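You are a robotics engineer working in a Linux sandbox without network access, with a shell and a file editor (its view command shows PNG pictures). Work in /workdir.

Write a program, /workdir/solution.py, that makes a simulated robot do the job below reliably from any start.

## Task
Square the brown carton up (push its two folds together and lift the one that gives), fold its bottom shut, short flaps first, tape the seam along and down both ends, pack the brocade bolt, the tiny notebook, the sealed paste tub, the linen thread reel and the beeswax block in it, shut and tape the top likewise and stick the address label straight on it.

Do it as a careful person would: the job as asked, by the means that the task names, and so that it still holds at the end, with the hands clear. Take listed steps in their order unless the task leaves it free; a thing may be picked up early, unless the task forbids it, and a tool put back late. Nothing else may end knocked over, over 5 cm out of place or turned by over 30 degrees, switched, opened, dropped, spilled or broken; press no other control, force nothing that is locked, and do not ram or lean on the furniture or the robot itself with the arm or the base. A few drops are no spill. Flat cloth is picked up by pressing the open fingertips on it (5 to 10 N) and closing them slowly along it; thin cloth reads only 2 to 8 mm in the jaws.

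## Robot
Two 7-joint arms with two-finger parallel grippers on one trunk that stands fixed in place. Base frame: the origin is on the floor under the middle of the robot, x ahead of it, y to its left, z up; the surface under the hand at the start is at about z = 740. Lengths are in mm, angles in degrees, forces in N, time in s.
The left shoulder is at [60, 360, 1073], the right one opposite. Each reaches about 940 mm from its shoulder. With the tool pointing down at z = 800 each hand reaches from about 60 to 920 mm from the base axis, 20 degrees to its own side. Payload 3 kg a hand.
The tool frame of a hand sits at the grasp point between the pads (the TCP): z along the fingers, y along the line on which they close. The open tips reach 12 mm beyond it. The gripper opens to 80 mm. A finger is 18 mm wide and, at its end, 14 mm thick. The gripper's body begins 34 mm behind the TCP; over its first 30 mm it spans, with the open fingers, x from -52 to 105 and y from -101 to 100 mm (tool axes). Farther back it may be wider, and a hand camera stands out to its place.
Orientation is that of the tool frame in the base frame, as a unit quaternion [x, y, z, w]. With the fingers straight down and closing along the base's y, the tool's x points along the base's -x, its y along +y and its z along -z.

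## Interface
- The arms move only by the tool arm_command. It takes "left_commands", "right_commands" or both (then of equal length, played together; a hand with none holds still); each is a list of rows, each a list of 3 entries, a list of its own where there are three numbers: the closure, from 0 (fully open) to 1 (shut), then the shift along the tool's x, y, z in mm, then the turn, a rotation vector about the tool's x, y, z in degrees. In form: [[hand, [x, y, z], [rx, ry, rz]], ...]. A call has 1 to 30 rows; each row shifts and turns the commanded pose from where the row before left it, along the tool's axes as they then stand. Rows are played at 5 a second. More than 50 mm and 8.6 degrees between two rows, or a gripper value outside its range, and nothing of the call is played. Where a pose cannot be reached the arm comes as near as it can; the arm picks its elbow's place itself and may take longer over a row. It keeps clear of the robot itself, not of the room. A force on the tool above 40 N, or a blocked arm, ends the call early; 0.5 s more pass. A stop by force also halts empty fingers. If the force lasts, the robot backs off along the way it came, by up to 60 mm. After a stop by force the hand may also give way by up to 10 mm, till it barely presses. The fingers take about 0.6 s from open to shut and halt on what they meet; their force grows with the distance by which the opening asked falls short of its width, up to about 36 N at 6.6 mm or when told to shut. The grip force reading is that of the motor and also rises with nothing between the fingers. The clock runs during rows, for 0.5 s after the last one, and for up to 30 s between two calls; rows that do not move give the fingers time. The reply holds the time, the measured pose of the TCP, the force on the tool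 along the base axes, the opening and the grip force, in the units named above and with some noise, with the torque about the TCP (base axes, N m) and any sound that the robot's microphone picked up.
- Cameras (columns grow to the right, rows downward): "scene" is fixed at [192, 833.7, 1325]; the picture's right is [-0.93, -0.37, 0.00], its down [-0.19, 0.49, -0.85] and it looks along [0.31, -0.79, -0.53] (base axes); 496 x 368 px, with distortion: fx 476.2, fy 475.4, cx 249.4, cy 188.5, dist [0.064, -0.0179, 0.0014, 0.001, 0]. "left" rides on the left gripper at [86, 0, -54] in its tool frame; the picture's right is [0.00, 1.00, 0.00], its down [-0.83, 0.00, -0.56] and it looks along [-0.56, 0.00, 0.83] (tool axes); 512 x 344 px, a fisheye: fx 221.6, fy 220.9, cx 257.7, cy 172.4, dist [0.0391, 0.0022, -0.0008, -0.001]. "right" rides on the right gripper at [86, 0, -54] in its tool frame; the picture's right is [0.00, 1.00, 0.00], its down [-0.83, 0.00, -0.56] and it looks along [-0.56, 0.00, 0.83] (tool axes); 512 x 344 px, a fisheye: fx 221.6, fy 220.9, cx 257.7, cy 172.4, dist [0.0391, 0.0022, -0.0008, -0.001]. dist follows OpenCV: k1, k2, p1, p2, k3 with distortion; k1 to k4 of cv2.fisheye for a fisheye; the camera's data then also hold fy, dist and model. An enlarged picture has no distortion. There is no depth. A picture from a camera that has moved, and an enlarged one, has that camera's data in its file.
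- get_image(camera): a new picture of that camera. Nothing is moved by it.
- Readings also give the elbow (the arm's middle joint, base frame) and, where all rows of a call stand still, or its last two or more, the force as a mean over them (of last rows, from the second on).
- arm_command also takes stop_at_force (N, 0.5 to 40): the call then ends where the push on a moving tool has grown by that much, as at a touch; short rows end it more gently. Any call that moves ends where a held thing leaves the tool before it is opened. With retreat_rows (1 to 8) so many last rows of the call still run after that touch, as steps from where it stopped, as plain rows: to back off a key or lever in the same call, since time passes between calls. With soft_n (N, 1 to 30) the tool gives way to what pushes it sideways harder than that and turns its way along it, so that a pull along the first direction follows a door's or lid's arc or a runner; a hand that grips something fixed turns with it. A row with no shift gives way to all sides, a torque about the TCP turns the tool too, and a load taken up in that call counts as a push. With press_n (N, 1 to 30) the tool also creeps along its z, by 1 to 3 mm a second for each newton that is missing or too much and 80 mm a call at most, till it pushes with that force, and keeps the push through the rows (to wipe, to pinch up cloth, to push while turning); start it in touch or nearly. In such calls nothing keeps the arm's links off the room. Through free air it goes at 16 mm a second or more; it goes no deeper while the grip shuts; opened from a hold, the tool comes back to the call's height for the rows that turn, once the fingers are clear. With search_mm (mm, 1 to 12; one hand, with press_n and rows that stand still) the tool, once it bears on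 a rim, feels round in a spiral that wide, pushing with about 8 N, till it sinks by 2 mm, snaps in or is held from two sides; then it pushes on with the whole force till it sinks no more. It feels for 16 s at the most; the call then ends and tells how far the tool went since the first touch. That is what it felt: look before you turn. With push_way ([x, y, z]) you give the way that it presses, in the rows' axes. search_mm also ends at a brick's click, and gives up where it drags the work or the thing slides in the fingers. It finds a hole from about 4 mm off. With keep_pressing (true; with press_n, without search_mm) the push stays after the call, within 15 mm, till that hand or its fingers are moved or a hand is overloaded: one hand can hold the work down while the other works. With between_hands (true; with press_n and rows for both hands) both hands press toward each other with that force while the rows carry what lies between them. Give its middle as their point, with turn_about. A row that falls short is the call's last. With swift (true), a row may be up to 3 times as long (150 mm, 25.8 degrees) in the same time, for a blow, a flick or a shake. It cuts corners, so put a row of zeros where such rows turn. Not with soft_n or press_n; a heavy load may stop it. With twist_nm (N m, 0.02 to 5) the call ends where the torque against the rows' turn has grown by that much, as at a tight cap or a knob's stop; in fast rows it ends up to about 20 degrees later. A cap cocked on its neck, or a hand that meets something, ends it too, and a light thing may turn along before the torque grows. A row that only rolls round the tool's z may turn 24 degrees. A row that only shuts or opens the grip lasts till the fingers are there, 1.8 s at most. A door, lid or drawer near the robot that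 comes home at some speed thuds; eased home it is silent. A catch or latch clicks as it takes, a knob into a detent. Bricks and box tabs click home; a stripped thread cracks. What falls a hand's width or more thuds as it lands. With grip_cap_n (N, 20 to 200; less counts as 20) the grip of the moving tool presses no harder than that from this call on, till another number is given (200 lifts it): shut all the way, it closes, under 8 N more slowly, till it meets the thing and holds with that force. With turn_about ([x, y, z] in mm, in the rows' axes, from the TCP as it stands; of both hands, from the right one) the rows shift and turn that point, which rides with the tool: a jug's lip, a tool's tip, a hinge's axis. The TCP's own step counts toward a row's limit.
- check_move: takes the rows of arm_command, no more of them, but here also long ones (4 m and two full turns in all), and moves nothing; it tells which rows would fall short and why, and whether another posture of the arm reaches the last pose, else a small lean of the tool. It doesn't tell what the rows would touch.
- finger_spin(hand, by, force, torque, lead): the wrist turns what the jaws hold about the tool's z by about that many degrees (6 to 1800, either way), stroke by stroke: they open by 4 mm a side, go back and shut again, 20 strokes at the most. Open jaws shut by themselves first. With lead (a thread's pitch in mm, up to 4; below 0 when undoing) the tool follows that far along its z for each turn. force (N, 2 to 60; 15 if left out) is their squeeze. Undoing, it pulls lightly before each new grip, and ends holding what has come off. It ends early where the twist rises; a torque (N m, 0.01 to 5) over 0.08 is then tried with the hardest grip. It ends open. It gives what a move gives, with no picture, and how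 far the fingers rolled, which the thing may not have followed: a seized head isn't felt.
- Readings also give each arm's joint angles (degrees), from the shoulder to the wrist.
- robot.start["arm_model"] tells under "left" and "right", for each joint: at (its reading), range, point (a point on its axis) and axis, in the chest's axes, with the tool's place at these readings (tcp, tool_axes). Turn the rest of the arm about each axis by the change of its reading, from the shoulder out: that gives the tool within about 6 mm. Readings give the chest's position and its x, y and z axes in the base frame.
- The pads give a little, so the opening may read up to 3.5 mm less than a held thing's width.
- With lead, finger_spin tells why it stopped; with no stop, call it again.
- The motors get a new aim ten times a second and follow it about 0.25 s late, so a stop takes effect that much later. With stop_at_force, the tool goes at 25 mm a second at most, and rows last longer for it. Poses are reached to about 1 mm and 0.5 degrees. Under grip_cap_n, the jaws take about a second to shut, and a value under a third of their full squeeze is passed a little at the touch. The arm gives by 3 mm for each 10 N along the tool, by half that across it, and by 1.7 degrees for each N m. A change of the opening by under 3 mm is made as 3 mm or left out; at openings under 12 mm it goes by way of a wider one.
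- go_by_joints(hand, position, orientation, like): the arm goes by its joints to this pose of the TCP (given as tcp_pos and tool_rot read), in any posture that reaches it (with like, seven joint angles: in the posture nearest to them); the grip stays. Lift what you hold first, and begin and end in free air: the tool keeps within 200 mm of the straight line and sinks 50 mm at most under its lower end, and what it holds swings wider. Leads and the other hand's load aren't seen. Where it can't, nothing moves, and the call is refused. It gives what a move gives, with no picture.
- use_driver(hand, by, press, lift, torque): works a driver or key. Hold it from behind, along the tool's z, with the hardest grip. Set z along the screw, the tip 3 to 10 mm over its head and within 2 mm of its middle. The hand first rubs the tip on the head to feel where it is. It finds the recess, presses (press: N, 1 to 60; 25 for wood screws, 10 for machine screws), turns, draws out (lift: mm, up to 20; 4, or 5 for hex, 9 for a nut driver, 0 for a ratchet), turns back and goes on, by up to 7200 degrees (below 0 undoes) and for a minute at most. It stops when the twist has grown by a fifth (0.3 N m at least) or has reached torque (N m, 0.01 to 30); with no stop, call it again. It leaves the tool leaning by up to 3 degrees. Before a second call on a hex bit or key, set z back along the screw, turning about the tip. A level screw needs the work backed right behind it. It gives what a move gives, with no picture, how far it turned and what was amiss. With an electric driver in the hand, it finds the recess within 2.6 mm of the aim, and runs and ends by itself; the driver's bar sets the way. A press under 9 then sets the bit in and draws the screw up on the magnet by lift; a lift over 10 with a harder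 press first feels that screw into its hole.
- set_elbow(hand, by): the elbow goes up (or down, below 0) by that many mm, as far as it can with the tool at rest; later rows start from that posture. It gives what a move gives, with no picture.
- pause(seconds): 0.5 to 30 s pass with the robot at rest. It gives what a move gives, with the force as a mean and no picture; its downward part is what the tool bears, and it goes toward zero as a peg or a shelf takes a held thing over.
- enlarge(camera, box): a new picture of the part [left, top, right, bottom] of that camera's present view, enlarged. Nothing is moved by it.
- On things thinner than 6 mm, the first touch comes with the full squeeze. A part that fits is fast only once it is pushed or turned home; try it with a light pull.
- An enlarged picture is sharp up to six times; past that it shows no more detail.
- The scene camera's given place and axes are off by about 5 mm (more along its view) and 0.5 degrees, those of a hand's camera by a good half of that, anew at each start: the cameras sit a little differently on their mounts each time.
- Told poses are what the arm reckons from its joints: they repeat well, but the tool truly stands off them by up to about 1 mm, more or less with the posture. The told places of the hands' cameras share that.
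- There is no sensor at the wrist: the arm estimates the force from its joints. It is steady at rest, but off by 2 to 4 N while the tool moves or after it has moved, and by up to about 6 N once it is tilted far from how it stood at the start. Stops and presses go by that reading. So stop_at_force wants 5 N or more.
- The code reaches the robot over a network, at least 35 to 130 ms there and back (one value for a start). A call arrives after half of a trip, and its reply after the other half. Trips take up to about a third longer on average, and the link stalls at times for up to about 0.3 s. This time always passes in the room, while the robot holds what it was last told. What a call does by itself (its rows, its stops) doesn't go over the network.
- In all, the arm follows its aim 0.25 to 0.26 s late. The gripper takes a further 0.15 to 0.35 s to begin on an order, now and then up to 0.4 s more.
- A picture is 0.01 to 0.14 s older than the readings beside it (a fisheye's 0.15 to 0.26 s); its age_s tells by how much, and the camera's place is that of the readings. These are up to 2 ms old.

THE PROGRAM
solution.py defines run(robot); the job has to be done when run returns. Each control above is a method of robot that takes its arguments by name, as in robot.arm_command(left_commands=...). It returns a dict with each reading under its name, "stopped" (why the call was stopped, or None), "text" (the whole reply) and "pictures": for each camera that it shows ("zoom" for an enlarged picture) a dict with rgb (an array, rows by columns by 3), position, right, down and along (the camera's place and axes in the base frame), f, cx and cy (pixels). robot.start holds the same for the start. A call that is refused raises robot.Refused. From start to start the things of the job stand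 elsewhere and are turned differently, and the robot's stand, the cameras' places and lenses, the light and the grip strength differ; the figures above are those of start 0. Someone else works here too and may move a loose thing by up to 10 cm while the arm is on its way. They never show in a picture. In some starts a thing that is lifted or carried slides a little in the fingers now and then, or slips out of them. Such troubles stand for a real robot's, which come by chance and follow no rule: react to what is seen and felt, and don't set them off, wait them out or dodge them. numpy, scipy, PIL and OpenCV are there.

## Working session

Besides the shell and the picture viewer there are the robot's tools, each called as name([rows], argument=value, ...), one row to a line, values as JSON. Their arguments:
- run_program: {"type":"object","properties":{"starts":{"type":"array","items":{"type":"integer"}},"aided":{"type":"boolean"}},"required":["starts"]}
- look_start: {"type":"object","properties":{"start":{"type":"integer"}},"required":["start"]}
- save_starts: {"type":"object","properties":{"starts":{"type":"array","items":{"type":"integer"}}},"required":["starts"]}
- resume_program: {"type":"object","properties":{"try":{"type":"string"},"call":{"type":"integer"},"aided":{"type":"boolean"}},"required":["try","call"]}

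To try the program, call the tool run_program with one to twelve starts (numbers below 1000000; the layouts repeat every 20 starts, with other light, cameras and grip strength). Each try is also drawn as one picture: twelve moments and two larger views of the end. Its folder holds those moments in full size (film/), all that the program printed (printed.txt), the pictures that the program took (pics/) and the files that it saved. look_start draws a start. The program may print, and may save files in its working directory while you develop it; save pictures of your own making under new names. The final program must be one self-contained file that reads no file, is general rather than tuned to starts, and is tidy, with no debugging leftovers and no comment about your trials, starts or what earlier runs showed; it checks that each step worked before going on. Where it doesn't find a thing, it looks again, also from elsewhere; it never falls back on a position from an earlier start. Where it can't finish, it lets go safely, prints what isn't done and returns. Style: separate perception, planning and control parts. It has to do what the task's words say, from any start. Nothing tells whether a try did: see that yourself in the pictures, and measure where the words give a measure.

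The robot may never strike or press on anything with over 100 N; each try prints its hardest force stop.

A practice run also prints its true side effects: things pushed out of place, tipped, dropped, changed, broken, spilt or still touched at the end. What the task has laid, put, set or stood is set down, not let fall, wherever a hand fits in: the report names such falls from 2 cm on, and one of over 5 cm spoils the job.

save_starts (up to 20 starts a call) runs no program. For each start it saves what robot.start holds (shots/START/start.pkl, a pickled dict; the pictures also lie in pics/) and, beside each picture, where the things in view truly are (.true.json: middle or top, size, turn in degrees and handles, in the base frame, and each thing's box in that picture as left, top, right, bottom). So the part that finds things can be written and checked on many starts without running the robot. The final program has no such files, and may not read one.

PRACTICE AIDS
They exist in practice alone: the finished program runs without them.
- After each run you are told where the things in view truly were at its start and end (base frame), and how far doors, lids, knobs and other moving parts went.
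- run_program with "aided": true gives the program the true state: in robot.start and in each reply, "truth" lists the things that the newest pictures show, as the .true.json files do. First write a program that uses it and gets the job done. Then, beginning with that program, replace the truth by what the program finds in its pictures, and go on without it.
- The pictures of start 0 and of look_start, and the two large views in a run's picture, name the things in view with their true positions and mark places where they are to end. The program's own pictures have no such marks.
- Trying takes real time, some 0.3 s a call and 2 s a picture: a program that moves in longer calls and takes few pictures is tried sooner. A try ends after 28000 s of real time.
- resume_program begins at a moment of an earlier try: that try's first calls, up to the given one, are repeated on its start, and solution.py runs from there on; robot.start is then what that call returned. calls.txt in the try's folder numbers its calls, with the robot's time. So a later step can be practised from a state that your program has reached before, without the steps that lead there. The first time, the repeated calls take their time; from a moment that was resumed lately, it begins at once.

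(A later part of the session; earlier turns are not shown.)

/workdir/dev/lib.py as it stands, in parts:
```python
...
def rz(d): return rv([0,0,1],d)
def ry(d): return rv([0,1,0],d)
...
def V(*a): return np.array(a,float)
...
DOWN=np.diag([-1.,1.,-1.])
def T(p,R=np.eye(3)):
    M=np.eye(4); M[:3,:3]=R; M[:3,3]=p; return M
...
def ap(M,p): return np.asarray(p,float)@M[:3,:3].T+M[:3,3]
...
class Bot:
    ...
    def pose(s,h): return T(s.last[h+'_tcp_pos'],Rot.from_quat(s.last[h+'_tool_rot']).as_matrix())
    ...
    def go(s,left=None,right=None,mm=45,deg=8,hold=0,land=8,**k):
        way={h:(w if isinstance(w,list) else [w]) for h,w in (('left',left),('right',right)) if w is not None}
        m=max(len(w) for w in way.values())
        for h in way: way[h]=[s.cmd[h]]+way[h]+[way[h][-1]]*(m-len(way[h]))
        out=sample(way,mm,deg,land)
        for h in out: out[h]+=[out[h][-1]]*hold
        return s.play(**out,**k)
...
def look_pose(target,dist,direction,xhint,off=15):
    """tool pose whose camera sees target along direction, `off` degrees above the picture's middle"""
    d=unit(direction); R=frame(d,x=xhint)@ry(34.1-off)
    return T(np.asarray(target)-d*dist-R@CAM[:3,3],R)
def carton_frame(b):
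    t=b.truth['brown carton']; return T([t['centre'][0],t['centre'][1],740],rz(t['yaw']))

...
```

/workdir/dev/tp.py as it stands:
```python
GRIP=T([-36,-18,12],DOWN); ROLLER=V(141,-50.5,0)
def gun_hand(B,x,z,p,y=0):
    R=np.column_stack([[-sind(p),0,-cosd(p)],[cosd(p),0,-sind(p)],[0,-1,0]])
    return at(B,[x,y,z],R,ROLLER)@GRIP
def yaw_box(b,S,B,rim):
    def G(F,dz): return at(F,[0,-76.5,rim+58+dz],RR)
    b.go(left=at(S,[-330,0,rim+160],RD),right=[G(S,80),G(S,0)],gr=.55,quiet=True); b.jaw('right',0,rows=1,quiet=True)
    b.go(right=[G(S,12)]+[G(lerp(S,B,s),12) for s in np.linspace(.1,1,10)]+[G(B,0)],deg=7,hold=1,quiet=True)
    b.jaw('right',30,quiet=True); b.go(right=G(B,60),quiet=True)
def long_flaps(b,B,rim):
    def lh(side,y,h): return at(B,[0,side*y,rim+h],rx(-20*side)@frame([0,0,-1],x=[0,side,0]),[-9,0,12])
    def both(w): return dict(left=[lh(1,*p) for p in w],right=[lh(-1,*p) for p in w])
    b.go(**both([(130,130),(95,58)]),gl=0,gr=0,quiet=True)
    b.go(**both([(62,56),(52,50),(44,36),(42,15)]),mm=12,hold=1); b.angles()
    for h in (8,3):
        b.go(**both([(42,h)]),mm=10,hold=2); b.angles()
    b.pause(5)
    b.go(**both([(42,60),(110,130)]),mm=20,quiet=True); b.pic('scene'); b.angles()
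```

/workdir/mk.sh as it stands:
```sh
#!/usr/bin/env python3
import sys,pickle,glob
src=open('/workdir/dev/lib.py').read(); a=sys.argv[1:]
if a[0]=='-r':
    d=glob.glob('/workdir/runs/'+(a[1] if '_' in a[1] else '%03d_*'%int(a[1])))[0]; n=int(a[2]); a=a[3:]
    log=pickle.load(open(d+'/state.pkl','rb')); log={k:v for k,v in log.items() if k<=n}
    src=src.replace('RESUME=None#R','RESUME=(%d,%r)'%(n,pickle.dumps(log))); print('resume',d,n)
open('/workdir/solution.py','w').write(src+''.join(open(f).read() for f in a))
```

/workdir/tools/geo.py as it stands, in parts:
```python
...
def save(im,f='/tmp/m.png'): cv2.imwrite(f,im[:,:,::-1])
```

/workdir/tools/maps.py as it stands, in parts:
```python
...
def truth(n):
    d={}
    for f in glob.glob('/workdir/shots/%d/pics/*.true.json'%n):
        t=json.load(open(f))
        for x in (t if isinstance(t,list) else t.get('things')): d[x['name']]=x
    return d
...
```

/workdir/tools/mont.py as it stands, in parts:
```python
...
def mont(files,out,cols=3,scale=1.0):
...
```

resume_program(try="047_start8", call=187, aided=true)

```text
start 8: the program ran to its end; ended at 407 s after 13 calls; force stops 0; side effects: kit carton back top is still touched; kit carton front top is still touched; brocade bolt was let fall 3 cm into its place; picture: runs/049_start8/film.png
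truly, at the start (base frame, mm): brown carton middle [559.0, 103.0, 742.0], turned -85.0 degrees; brocade bolt middle [663.0, 420.0, 758.0], turned -89.0 degrees; brown carton inside top [514.0, 99.0, 818.0], turned -85.0 degrees; tiny notebook middle [707.0, 324.0, 755.0], turned -95.0 degrees; sealed paste tub middle [602.0, 326.0, 765.0], turned -91.0 degrees; linen thread reel middle [496.0, 323.0, 765.0], turned -91.0 degrees; beeswax block middle [523.0, 418.0, 756.0], turned -83.0 degrees; address label middle [614.0, -414.0, 821.0], turned -95.0 degrees; brown carton back bottom flap middle [482.0, -54.0, 751.0], turned to 0.0 degrees (shut 90.0, open 0.0); brown carton right bottom flap middle [489.0, -89.0, 744.0], turned to -0.0 degrees (shut 90.0, open 0.0); brown carton back wall middle [571.0, -47.0, 751.0], turned to 178.0 degrees (shut 90.0, open 0.0); goods board middle [597.0, 376.0, 743.0], turned -91.0 degrees; brown carton front bottom flap middle [470.0, 96.0, 742.0], turned to 0.0 degrees (shut 90.0, open 0.0); brown carton back top flap middle [659.0, -40.0, 751.0], turned to 0.0 degrees (shut 90.0, open 0.0); brown carton left bottom flap middle [471.0, 131.0, 748.0], turned to 0.0 degrees (shut 90.0, open 0.0); brown carton left wall middle [556.0, 138.0, 748.0], turned to 2.0 degrees (shut 90.0, open 0.0)
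truly, at the end (base frame, mm): brown carton middle [519.0, -11.0, 792.0], turned 178.0 degrees; brocade bolt middle [522.0, 47.0, 759.0], turned -92.0 degrees; tiny notebook middle [526.0, 49.0, 780.0], turned -92.0 degrees; sealed paste tub middle [518.0, 109.0, 763.0], turned -93.0 degrees; linen thread reel middle [519.0, 109.0, 801.0], turned -93.0 degrees; beeswax block middle [525.0, 49.0, 799.0], turned -92.0 degrees; address label middle [614.0, -414.0, 821.0], turned -95.0 degrees; brown carton right top flap middle [445.0, 70.0, 839.0], turned to 90.2 degrees (shut 90.0, open 0.0); brown carton right wall middle [407.0, 69.0, 792.0], turned to 87.4 degrees (shut 90.0, open 0.0); brown carton back top flap middle [517.0, 104.0, 843.0], turned to 90.3 degrees (shut 90.0, open 0.0); brown carton front top flap middle [521.0, 27.0, 843.0], turned to 90.3 degrees (shut 90.0, open 0.0); brown carton right bottom flap middle [445.0, 70.0, 746.0], turned to 89.9 degrees (shut 90.0, open 0.0); brown carton back wall middle [518.0, 143.0, 792.0], turned to 92.6 degrees (shut 90.0, open 0.0); brown carton back bottom flap middle [517.0, 104.0, 742.0], turned to 90.2 degrees (shut 90.0, open 0.0); brown carton front bottom flap middle [521.0, 27.0, 742.0], turned to 90.2 degrees (shut 90.0, open 0.0); brown carton left top flap middle [592.0, 62.0, 839.0], turned to 90.0 degrees (shut 90.0, open 0.0)
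truly, parts that move: brown carton back bottom flap turns from 90 (shut) to 0 (open) degrees: 0 at the start, 0 to 90.3 on the way, 90.2 at the end; brown carton right bottom flap turns from 90 (shut) to 0 (open) degrees: -0 at the start, -0 to 90 on the way, 89.9 at the end; brown carton back wall turns from 90 (shut) to 0 (open) degrees: 178 at the start, 92.5 to 178 on the way, 92.6 at the end; brown carton front bottom flap turns from 90 (shut) to 0 (open) degrees: 0 at the start, 0 to 90.3 on the way, 90.2 at the end; brown carton back top flap turns from 90 (shut) to 0 (open) degrees: 0 at the start, -89.1 to 90.3 on the way, 90.3 at the end; brown carton left bottom flap turns from 90 (shut) to 0 (open) degrees: 0 at the start, 0 to 90 on the way, 89.9 at the end; brown carton left wall turns from 90 (shut) to 0 (open) degrees: 2 at the start, 2 to 87.5 on the way, 87.5 at the end; brown carton left top flap turns from 90 (shut) to 0 (open) degrees: 88.1 at the start, 88.1 to 90 on the way, 90 at the end
#190  t=382 |L e(-1 1 2) F(-1 3 2) o79.9 |R e(1 -0 1) F(0 0 0) o79.6
      bb=90 bt=8 fb=90 ft=5 lb=90? lt=88 lw=88 rb=90? rt=90 rw=88 [516.0, -11.0, 792.0] 178.0 90
#192  t=387 |L e(-1 -2 6) F(-2 -4 15) o79.9 |R e(2 3 7) F(2 7 12) o79.6
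      bb=90 bt=90 fb=90 ft=87 lb=90? lt=90 lw=88 rb=90? rt=90 rw=88 [516.0, -11.0, 792.0] 178.0 90
      bb=90? bt=25 fb=90 ft=22 lb=90? lt=88 lw=88 rb=90? rt=90 rw=88 [519.0, -11.0, 792.0] 178.0 90
#195  t=396 |L e(-1 1 2) F(-0 1 2) o79.9 |R e(1 3 13) F(-3 6 24) o0.0
      bb=90? bt=25 fb=90 ft=90 lb=90 lt=90 lw=88 rb=90? rt=90 rw=88? [519.0, -11.0, 792.0] 178.0 90
every row is in reach
#197  t=401 |L e(-0 -1 8) F(-3 -1 20) o79.2 |R e(1 3 13) F(-2 6 23) o0.0
      bb=90? bt=90 fb=90? ft=90 lb=90 lt=90 lw=88 rb=90 rt=90 rw=88 [519.0, -11.0, 792.0] 178.0 90
[-67.6, -38.1, 109.1, 137.0, 56.2, 44.5, -2.8]
      bb=90 bt=90 fb=90 ft=90 lb=90? lt=90? lw=88? rb=90 rt=90 rw=87 [519.0, -11.0, 792.0] 178.0 90
#200  t=407 |L e(-0 -1 8) F(-4 0 21) o79.2 |R e(-7 96 146) F(-1 1 -0) o52.4 M(-0.19 -0.24 0.06) r(1.1 18.4 -83.8)
   short right [ -49.   99.  112.  107.  -75.  109. -209.]
real 94 s, began at 1824
```

```bash
cd /workdir
cat tools/maps.py | head -30; cat tools/ortho20.py; python3 - <<'E'
import json,pickle,glob
import numpy as np
for n in range(20):
    tr={}
    for f in sorted(glob.glob(f'/workdir/shots/{n}/pics/*.true.json')):
        d=json.load(open(f)); d=d.get('things',d) if isinstance(d,dict) else d
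        for t in d: tr[t['name']]=t
    s=pickle.load(open(f'/workdir/shots/{n}/start.pkl','rb'))
    g=lambda k:('%4.0f %4.0f %3.0f %4.0f'%(*tr[k]['centre'],tr[k]['yaw'])) if k in tr else '   -'
    print(n,'C',g('brown carton'),'|GB',g('goods board'),'|TB',g('taping board'),'|gun',g('red tape gun'),'|lf',g('carton leaflet'),'|',np.round(s['chest position']),tr.get('brown carton left wall',{}).get('now'))
E
```

```text
import sys,json,glob,pickle; sys.path.insert(0,'/workdir/dev'); sys.path.insert(0,'/workdir/tools')
from geo import *
def truth(n):
    d={}
    for f in glob.glob('/workdir/shots/%d/pics/*.true.json'%n):
        t=json.load(open(f))
        for x in (t if isinstance(t,list) else t.get('things')): d[x['name']]=x
    return d
if __name__=='__main__':
    ims=[]
    for n in range(20):
        d=truth(n); s=.3; im=np.full((300,400,3),255,np.uint8)
        px=lambda P: np.round(np.stack([200-P[...,1]*s,300-(P[...,0]-150)*s],-1)).astype(np.int32)
        for x in range(200,1101,100): cv2.line(im,tuple(px(V(x,-660))),tuple(px(V(x,660))),(225,225,225) if x!=500 else (170,170,170))
        for y in range(-600,601,100): cv2.line(im,tuple(px(V(150,y))),tuple(px(V(1150,y))),(225,225,225) if y else (170,170,170))
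        def rect(t,x0,x1,y0,y1,col):
            F=T(t['centre'],rz(t['yaw'])); cv2.polylines(im,[px(ap(F,[[x0,y0,0],[x1,y0,0],[x1,y1,0],[x0,y1,0]]))],True,col,1)
        for k,t in d.items():
            if 'centre' not in t or 'size' not in t: continue
            a,b=t['size'][0]/2,t['size'][1]/2
            if k=='brown carton': rect(t,-110,260,-126,126,(160,90,0))
            elif 'gun' in k: rect(t,-153,-23,-29,-7,(255,0,0)); rect(t,-19,89,-45,63,(255,0,0)); rect(t,89,153,-62,-10,(255,0,0)); rect(t,-36,84,-213,-95,(0,0,0))
            else: rect(t,-a,a,-b,b,(0,0,200) if 'board' not in k else (150,150,150))
        cv2.putText(im,str(n),(5,20),0,.7,(0,0,0),2); cv2.rectangle(im,(0,0),(399,299),(0,0,0)); ims.append(im)
    save(np.vstack([np.hstack(ims[i:i+5]) for i in range(0,20,5)]))
from maps import *
ims=[]
for n in range(20):
    c=cam('/workdir/shots/%d/pics/000_scene'%n); d=truth(n)
    M=T([0,0,740],rz(-90))
    im=ortho(c,M,-500,500,200,1100,s=.38,grid=100).copy()
    cv2.putText(im,str(n),(5,35),0,.7,(255,255,255),2); ims.append(im)
    print(n,d['brown carton']['centre'][:2],d['brown carton']['yaw'],d.get('carton leaflet',{}).get('centre'),d.get('carton leaflet',{}).get('yaw'),np.round(c['position']))
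save(np.vstack([np.hstack(ims[i:i+5]) for i in range(0,20,5)]))
0 C  465    8 742  -73 |GB  533  337 743  -63 |TB    - |gun  510 -405 775    1 |lf  843 -137 873  -96 | [  -0.    0. 1073.] 2.0
1 C  636   66 742  -69 |GB    - |TB    - |gun  631 -299 775    0 |lf    - | [   0.    0. 1073.] 2.0
2 C  487  177 742  -93 |GB    - |TB    - |gun  582 -217 775   -5 |lf  881   38 873  -88 | [  -0.   -0. 1073.] None
3 C  514  154 742  -93 |GB    - |TB    - |gun  501 -212 775    1 |lf  834   72 873  -95 | [   0.    0. 1073.] 2.0
4 C  466  -34 742  -89 |GB    - |TB    - |gun    - |lf    - | [   0.   -0. 1073.] 2.0
5 C  608  148 742  -60 |GB    - |TB    - |gun  625 -244 775   12 |lf    - | [   0.   -0. 1073.] 2.0
6 C  559   60 742 -100 |GB  592  426 743  -21 |TB    - |gun    - |lf    - | [  -0.    0. 1073.] 2.0
7 C  601   32 742  -84 |GB  627  341 743  -81 |TB    - |gun  632 -308 775   -1 |lf    - | [   0.    0. 1073.] None
8 C  559  103 742  -85 |GB  597  376 743  -91 |TB    - |gun    - |lf    - | [  -0.    0. 1073.] 2.0
9 C  670   23 742  -83 |GB  715  356 743  144 |TB    - |gun    - |lf    - | [   0.    0. 1073.] 2.0
10 C  434   43 742  -70 |GB  492  389 743   78 |TB    - |gun    - |lf  776  -22 873  -85 | [   0.    0. 1073.] None
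11 C  588  204 742  -86 |GB    - |TB    - |gun    - |lf    - | [   0.   -0. 1073.] 2.0
12 C  484   31 742  -99 |GB  589  355 743 -171 |TB    - |gun    - |lf    - | [  -0.    0. 1073.] 2.0
13 C  538  124 742 -106 |GB    - |TB    - |gun  563 -263 775   -2 |lf    - | [   0.   -0. 1073.] 2.0
14 C  612   36 742 -122 |GB  617  367 743  -11 |TB    - |gun  634 -323 775    3 |lf    - | [   0.    0. 1073.] 2.0
15 C  541   62 742 -100 |GB  578  390 743   96 |TB    - |gun    - |lf    - | [   0.   -0. 1073.] 2.0
16 C  620   74 742  -71 |GB    - |TB  623 -372 743  -77 |gun  605 -299 775   13 |lf    - | [  -0.   -0. 1073.] None
17 C  500   23 742  -74 |GB    - |TB  571 -429 743  -78 |gun  554 -355 775   12 |lf  915  -75 873  -94 | [   0.   -0. 1073.] None
18 C  538  145 742 -101 |GB  643  461 743   67 |TB    - |gun    - |lf    - | [   0.    0. 1073.] 2.0
19 C  502   87 742 -100 |GB    - |TB    - |gun    - |lf    - | [   0.   -0. 1073.] 2.0
```

```bash
cd /workdir/tools && python3 ortho20.py > /dev/null; cd ..; python3 - <<'E'
from PIL import Image
im=Image.open('/tmp/m.png'); print(im.size)
E
```

```text
(1900, 1368)
```

View /tmp/m.png

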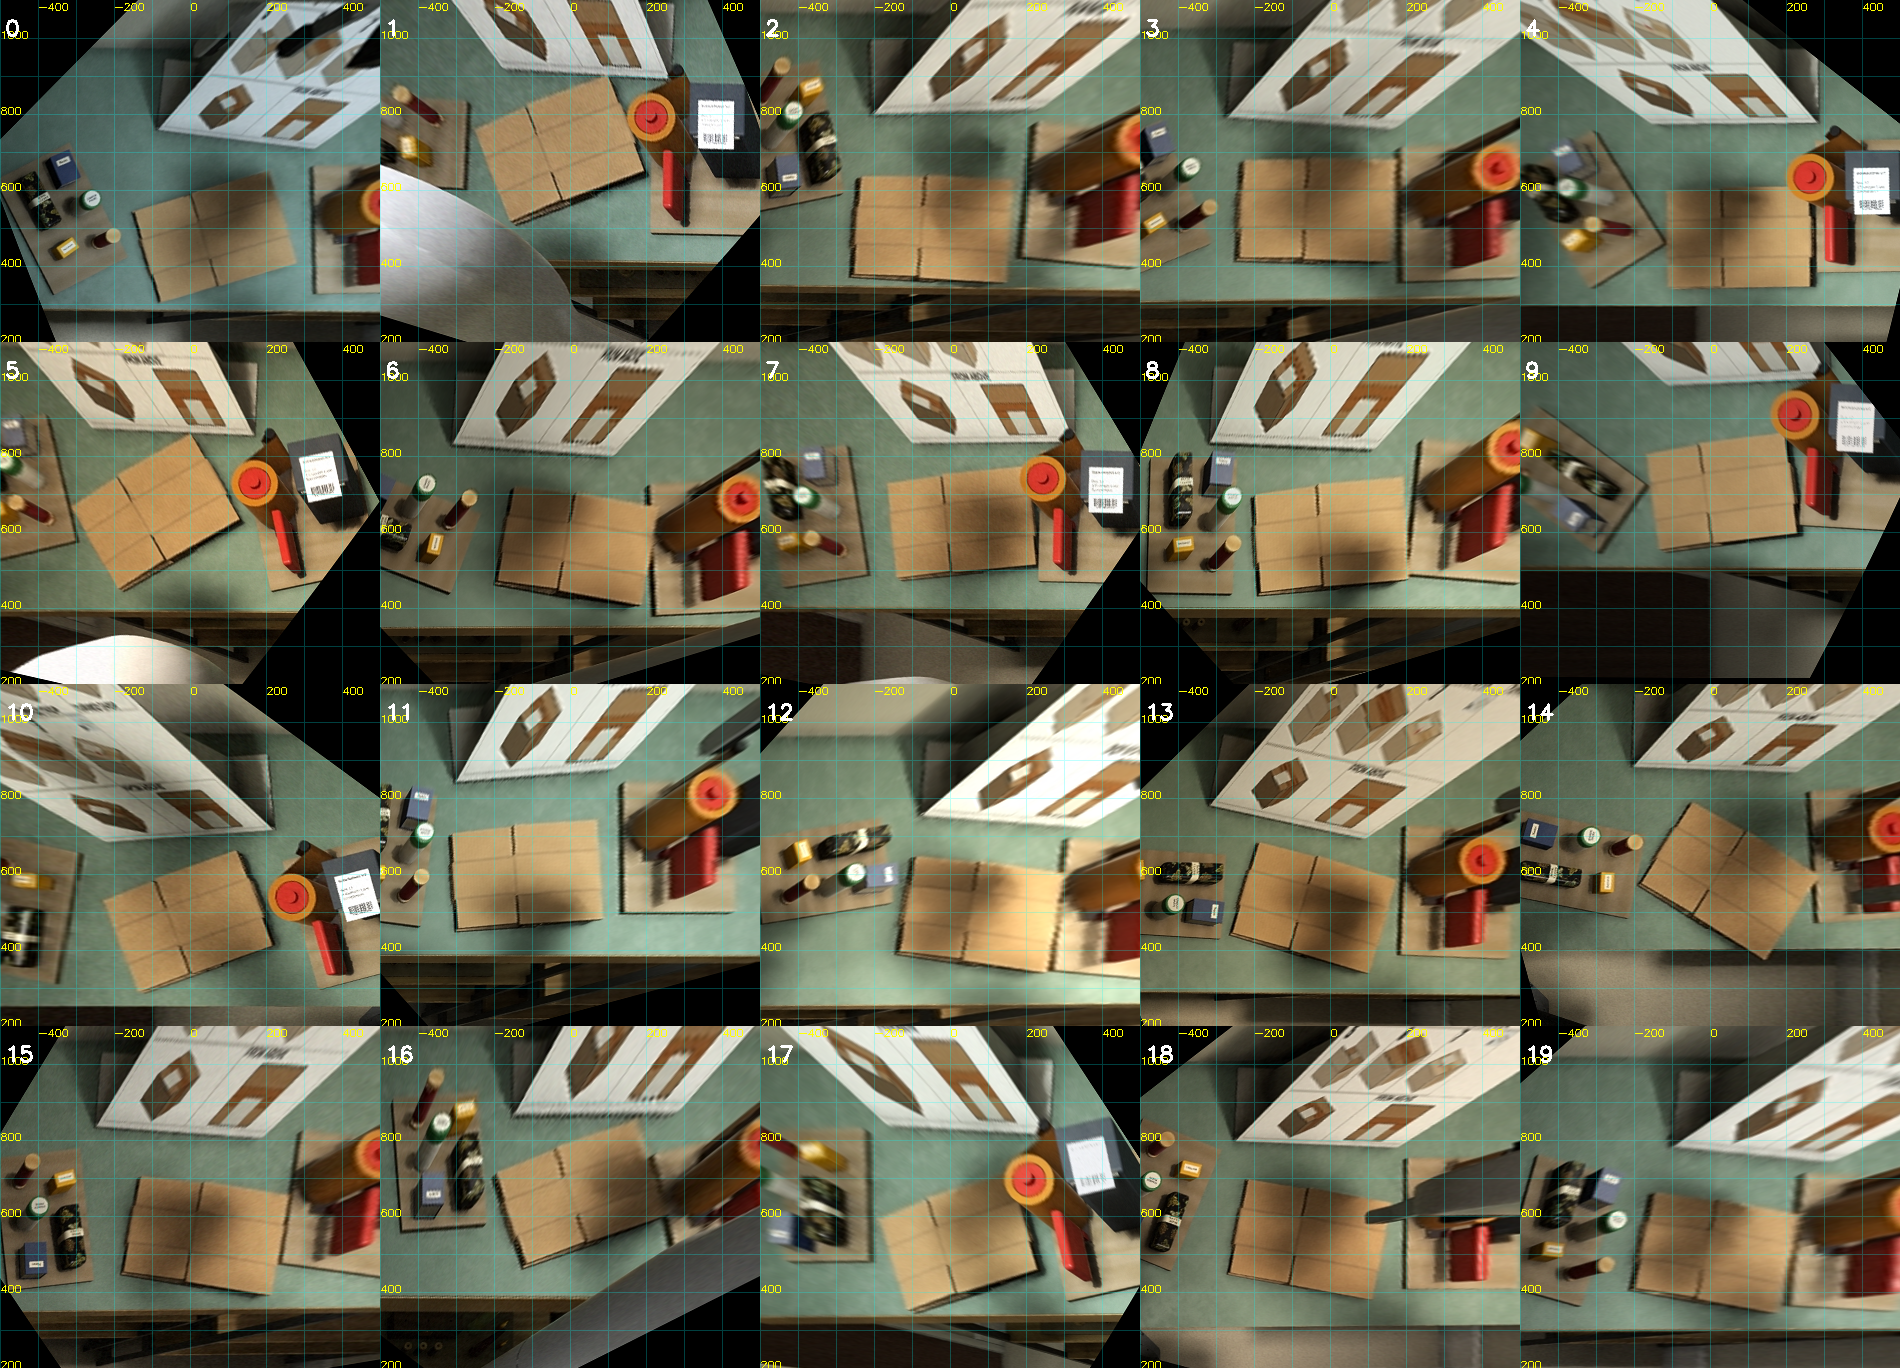

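```bash
cd /workdir && cat > dev/e31.py <<'E'
import json
def main(b):
    b.strict=False; log=[]
    def pic(h,tag):
        c=b.pic(h); log.append(dict(tag=tag,hand=h,pic=c,tool=b.pose(h),poses={k:b.pose(k) for k in H},open={k:b.last[k+'_opening'] for k in H},truth={k:t for k,t in b.truth.items() if t['n']==b.n}))
        return c
    home={h:T([470,s*215,1090],ry(18)@DOWN) for h,s in zip(H,(1,-1))}
    b.go(**home,gl=0,gr=0,hold=1,quiet=True); pic('left','survey'); pic('right','survey')
    C=carton_frame(b); c=ap(C,[75,0,0])
    t=b.truth['goods board']; gb=V(*t['centre'])
    t=b.truth['red tape gun']; G=T(t['centre'],rz(t['yaw']))
    side={'left':look_pose(gb,330,(.3,0,-1),(-1,0,0),10),'right':T([0,0,170])@G@GRIP@T([0,0,0],ry(8))}
    for h,s,o in (('left',1,'right'),('right',-1,'left')):
        for i,(d,x) in enumerate((((.45,-s*.2,-1),(-1,s*.2,0)),((.15,-s*.2,-1),(0,s,0)),((-.1,-s*.1,-1),(1,s*.3,0)))):
            b.go(**{h:look_pose(c,310,d,x,12),o:side[o]},hold=1,quiet=True); pic(h,'cal%d'%i)
        pic(o,'side')
        b.go(**{h:look_pose(c+V(0,s*150,0),330,(.15,-s*.2,-1),(0,s,0),12)},quiet=True)
    pickle.dump(dict(log=log,truth=b.truth,start={k:v for k,v in b.r.start.items() if k!='pictures'}),open('views.pkl','wb'))
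E
./mk.sh dev/kin.py dev/sq.py dev/tp.py dev/e31.py
```

```text
(no output)
```

run_program(starts=[9,10], aided=true)

```text
start 9: the program ran to its end; ended at 3 s after 3 calls; force stops 0; side effects: none; picture: runs/050_start9/film.png
truly, at the start (base frame, mm): brown carton middle [670.0, 23.0, 742.0], turned -83.0 degrees; brocade bolt middle [714.0, 277.0, 758.0], turned 146.0 degrees; brown carton inside top [626.0, 17.0, 818.0], turned -83.0 degrees; tiny notebook middle [610.0, 296.0, 755.0], turned 140.0 degrees; sealed paste tub middle [672.0, 381.0, 765.0], turned 144.0 degrees; linen thread reel middle [729.0, 469.0, 765.0], turned 144.0 degrees; beeswax block middle [792.0, 394.0, 756.0], turned 152.0 degrees; address label middle [748.0, -477.0, 821.0], turned -93.0 degrees; brown carton back bottom flap middle [601.0, -137.0, 751.0], turned to 0.0 degrees (shut 90.0, open 0.0); brown carton front bottom flap middle [582.0, 12.0, 742.0], turned to 0.0 degrees (shut 90.0, open 0.0); brown carton left bottom flap middle [582.0, 47.0, 748.0], turned to 0.0 degrees (shut 90.0, open 0.0); brown carton right bottom flap middle [609.0, -171.0, 744.0], turned to -0.0 degrees (shut 90.0, open 0.0); brown carton back wall middle [689.0, -126.0, 751.0], turned to 178.0 degrees (shut 90.0, open 0.0); brown carton left wall middle [666.0, 58.0, 748.0], turned to 2.0 degrees (shut 90.0, open 0.0); brown carton right wall middle [693.0, -161.0, 744.0], turned to 2.0 degrees (shut 90.0, open 0.0); goods board middle [715.0, 356.0, 743.0], turned 144.0 degrees
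truly, at the end (base frame, mm): brocade bolt middle [714.0, 277.0, 758.0], turned 146.0 degrees; brown carton inside top [626.0, 17.0, 818.0], turned -83.0 degrees; tiny notebook middle [610.0, 296.0, 755.0], turned 140.0 degrees; sealed paste tub middle [672.0, 381.0, 765.0], turned 144.0 degrees; linen thread reel middle [729.0, 469.0, 765.0], turned 144.0 degrees; beeswax block middle [792.0, 394.0, 756.0], turned 152.0 degrees; address label middle [748.0, -477.0, 821.0], turned -93.0 degrees; brown carton back bottom flap middle [601.0, -137.0, 751.0], turned to 0.0 degrees (shut 90.0, open 0.0); brown carton right bottom flap middle [609.0, -171.0, 744.0], turned to -0.0 degrees (shut 90.0, open 0.0); brown carton left bottom flap middle [582.0, 47.0, 748.0], turned to 0.0 degrees (shut 90.0, open 0.0); brown carton back wall middle [689.0, -126.0, 751.0], turned to 178.0 degrees (shut 90.0, open 0.0); brown carton right wall middle [693.0, -161.0, 744.0], turned to 2.0 degrees (shut 90.0, open 0.0); brown carton front bottom flap middle [582.0, 12.0, 742.0], turned to 0.0 degrees (shut 90.0, open 0.0); brown carton left wall middle [666.0, 58.0, 748.0], turned to 2.0 degrees (shut 90.0, open 0.0); goods board middle [715.0, 356.0, 743.0], turned 144.0 degrees
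truly, parts that move: brown carton back bottom flap turns from 90 (shut) to 0 (open) degrees: 0 at the start, 0 to 0 on the way, 0 at the end; brown carton front bottom flap turns from 90 (shut) to 0 (open) degrees: 0 at the start, 0 to 0 on the way, 0 at the end; brown carton left bottom flap turns from 90 (shut) to 0 (open) degrees: 0 at the start, 0 to 0 on the way, 0 at the end; brown carton right bottom flap turns from 90 (shut) to 0 (open) degrees: -0 at the start, -0 to -0 on the way, -0 at the end; brown carton back wall turns from 90 (shut) to 0 (open) degrees: 178 at the start, 178 to 178 on the way, 178 at the end; brown carton left wall turns from 90 (shut) to 0 (open) degrees: 2 at the start, 2 to 2 on the way, 2 at the end; brown carton right wall turns from 90 (shut) to 0 (open) degrees: 2 at the start, 2 to 2 on the way, 2 at the end
Traceback (most recent call last):
  File "solution.py", line 164, in run
    try: main(b)
         ~~~~^^^
  File "solution.py", line 285, in main
    t=b.truth['red tape gun']; G=T(t['centre'],rz(t['yaw']))
      ~~~~~~~^^^^^^^^^^^^^^^^
KeyError: 'red tape gun'

real 5 s, began at 2209

start 10: the program ran to its end; ended at 29 s after 19 calls; force stops 0; side effects: none; picture: runs/050_start10/film.png
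truly, at the start (base frame, mm): brown carton middle [434.0, 43.0, 742.0], turned -70.0 degrees; brocade bolt middle [419.0, 359.0, 758.0], turned 80.0 degrees; brown carton inside top [392.0, 28.0, 818.0], turned -70.0 degrees; tiny notebook middle [394.0, 461.0, 755.0], turned 74.0 degrees; sealed paste tub middle [497.0, 439.0, 765.0], turned 78.0 degrees; linen thread reel middle [601.0, 422.0, 765.0], turned 78.0 degrees; beeswax block middle [557.0, 334.0, 756.0], turned 86.0 degrees; address label middle [499.0, -523.0, 821.0], turned -75.0 degrees; goods board middle [492.0, 389.0, 743.0], turned 78.0 degrees; carton leaflet middle [776.0, -22.0, 873.0], turned -85.0 degrees; brown carton back top flap middle [568.0, -69.0, 751.0], turned to 0.0 degrees (shut 90.0, open 0.0); brown carton right top flap middle [576.0, -103.0, 744.0], turned to -0.0 degrees (shut 90.0, open 0.0); brown carton back wall middle [484.0, -99.0, 751.0], turned to 178.0 degrees (shut 90.0, open 0.0); brown carton right wall middle [496.0, -132.0, 744.0], turned to 2.0 degrees (shut 90.0, open 0.0); brown carton back bottom flap middle [401.0, -128.0, 751.0], turned to 0.0 degrees (shut 90.0, open 0.0); brown carton right bottom flap middle [416.0, -160.0, 744.0], turned to -0.0 degrees (shut 90.0, open 0.0)
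truly, at the end (base frame, mm): brown carton middle [434.0, 43.0, 742.0], turned -70.0 degrees; brocade bolt middle [419.0, 359.0, 758.0], turned 80.0 degrees; brown carton inside top [392.0, 28.0, 818.0], turned -70.0 degrees; tiny notebook middle [394.0, 461.0, 755.0], turned 74.0 degrees; sealed paste tub middle [497.0, 439.0, 765.0], turned 78.0 degrees; linen thread reel middle [601.0, 422.0, 765.0], turned 78.0 degrees; beeswax block middle [557.0, 334.0, 756.0], turned 86.0 degrees; address label middle [499.0, -523.0, 821.0], turned -75.0 degrees; brown carton back bottom flap middle [401.0, -128.0, 751.0], turned to 0.0 degrees (shut 90.0, open 0.0); brown carton right bottom flap middle [416.0, -160.0, 744.0], turned to -0.0 degrees (shut 90.0, open 0.0); goods board middle [492.0, 389.0, 743.0], turned 78.0 degrees; brown carton back wall middle [484.0, -99.0, 751.0], turned to 178.0 degrees (shut 90.0, open 0.0); brown carton right wall middle [496.0, -132.0, 744.0], turned to 2.0 degrees (shut 90.0, open 0.0); brown carton back top flap middle [568.0, -69.0, 751.0], turned to 0.0 degrees (shut 90.0, open 0.0); brown carton right top flap middle [576.0, -103.0, 744.0], turned to -0.0 degrees (shut 90.0, open 0.0); red tape gun middle [470.0, -372.0, 775.0], turned 15.0 degrees
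truly, parts that move: brown carton back top flap turns from 90 (shut) to 0 (open) degrees: 0 at the start, 0 to 0 on the way, 0 at the end; brown carton right top flap turns from 90 (shut) to 0 (open) degrees: -0 at the start, -0 to -0 on the way, -0 at the end; brown carton back wall turns from 90 (shut) to 0 (open) degrees: 178 at the start, 178 to 178 on the way, 178 at the end; brown carton right wall turns from 90 (shut) to 0 (open) degrees: 2 at the start, 2 to 2 on the way, 2 at the end; brown carton back bottom flap turns from 90 (shut) to 0 (open) degrees: 0 at the start, 0 to 0 on the way, 0 at the end; brown carton right bottom flap turns from 90 (shut) to 0 (open) degrees: -0 at the start, -0 to -0 on the way, -0 at the end; brown carton left top flap turns from 90 (shut) to 0 (open) degrees: 0 at the start, 0 to 0 on the way, 0 at the end; brown carton left wall turns from 90 (shut) to 0 (open) degrees: 2 at the start, 2 to 2 on the way, 2 at the end
real 51 s, began at 2209
```

```bash
cd /workdir && python3 - <<'E'
s=open('dev/e31.py').read()
s=s.replace("t=b.truth['goods board']; gb=V(*t['centre'])","gb=np.mean([b.truth[n]['centre'] for n in ('brocade bolt','tiny notebook','beeswax block','linen thread reel')],0)")
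s=s.replace("t=b.truth['red tape gun']; G=T(t['centre'],rz(t['yaw']))","t=b.truth['address label']; G=T(t['centre'],rz(t['yaw']+90))@T([10,153.7,-46])")
open('dev/e31.py','w').write(s)
E
./mk.sh dev/kin.py dev/sq.py dev/tp.py dev/e31.py
cat > tools/dump.py <<'E'
import sys,pickle,numpy as np
from PIL import Image
sys.path.insert(0,'/workdir/tools'); from mont import mont
d=pickle.load(open(sys.argv[1]+'/views.pkl','rb')); fs=[]
for i,v in enumerate(d['log']):
    if len(sys.argv)>3 and not any(a in v['tag'] or a==str(i) for a in sys.argv[3:]): continue
    f='/tmp/%d_%s_%s.png'%(i,v['tag'],v['hand']); Image.fromarray(v['pic']['rgb']).save(f); fs.append(f)
mont(fs,'/tmp/m.png',int(sys.argv[2]),1)
E
python3 tools/dump.py runs/050_start10 3
```

```text
(no output)
```

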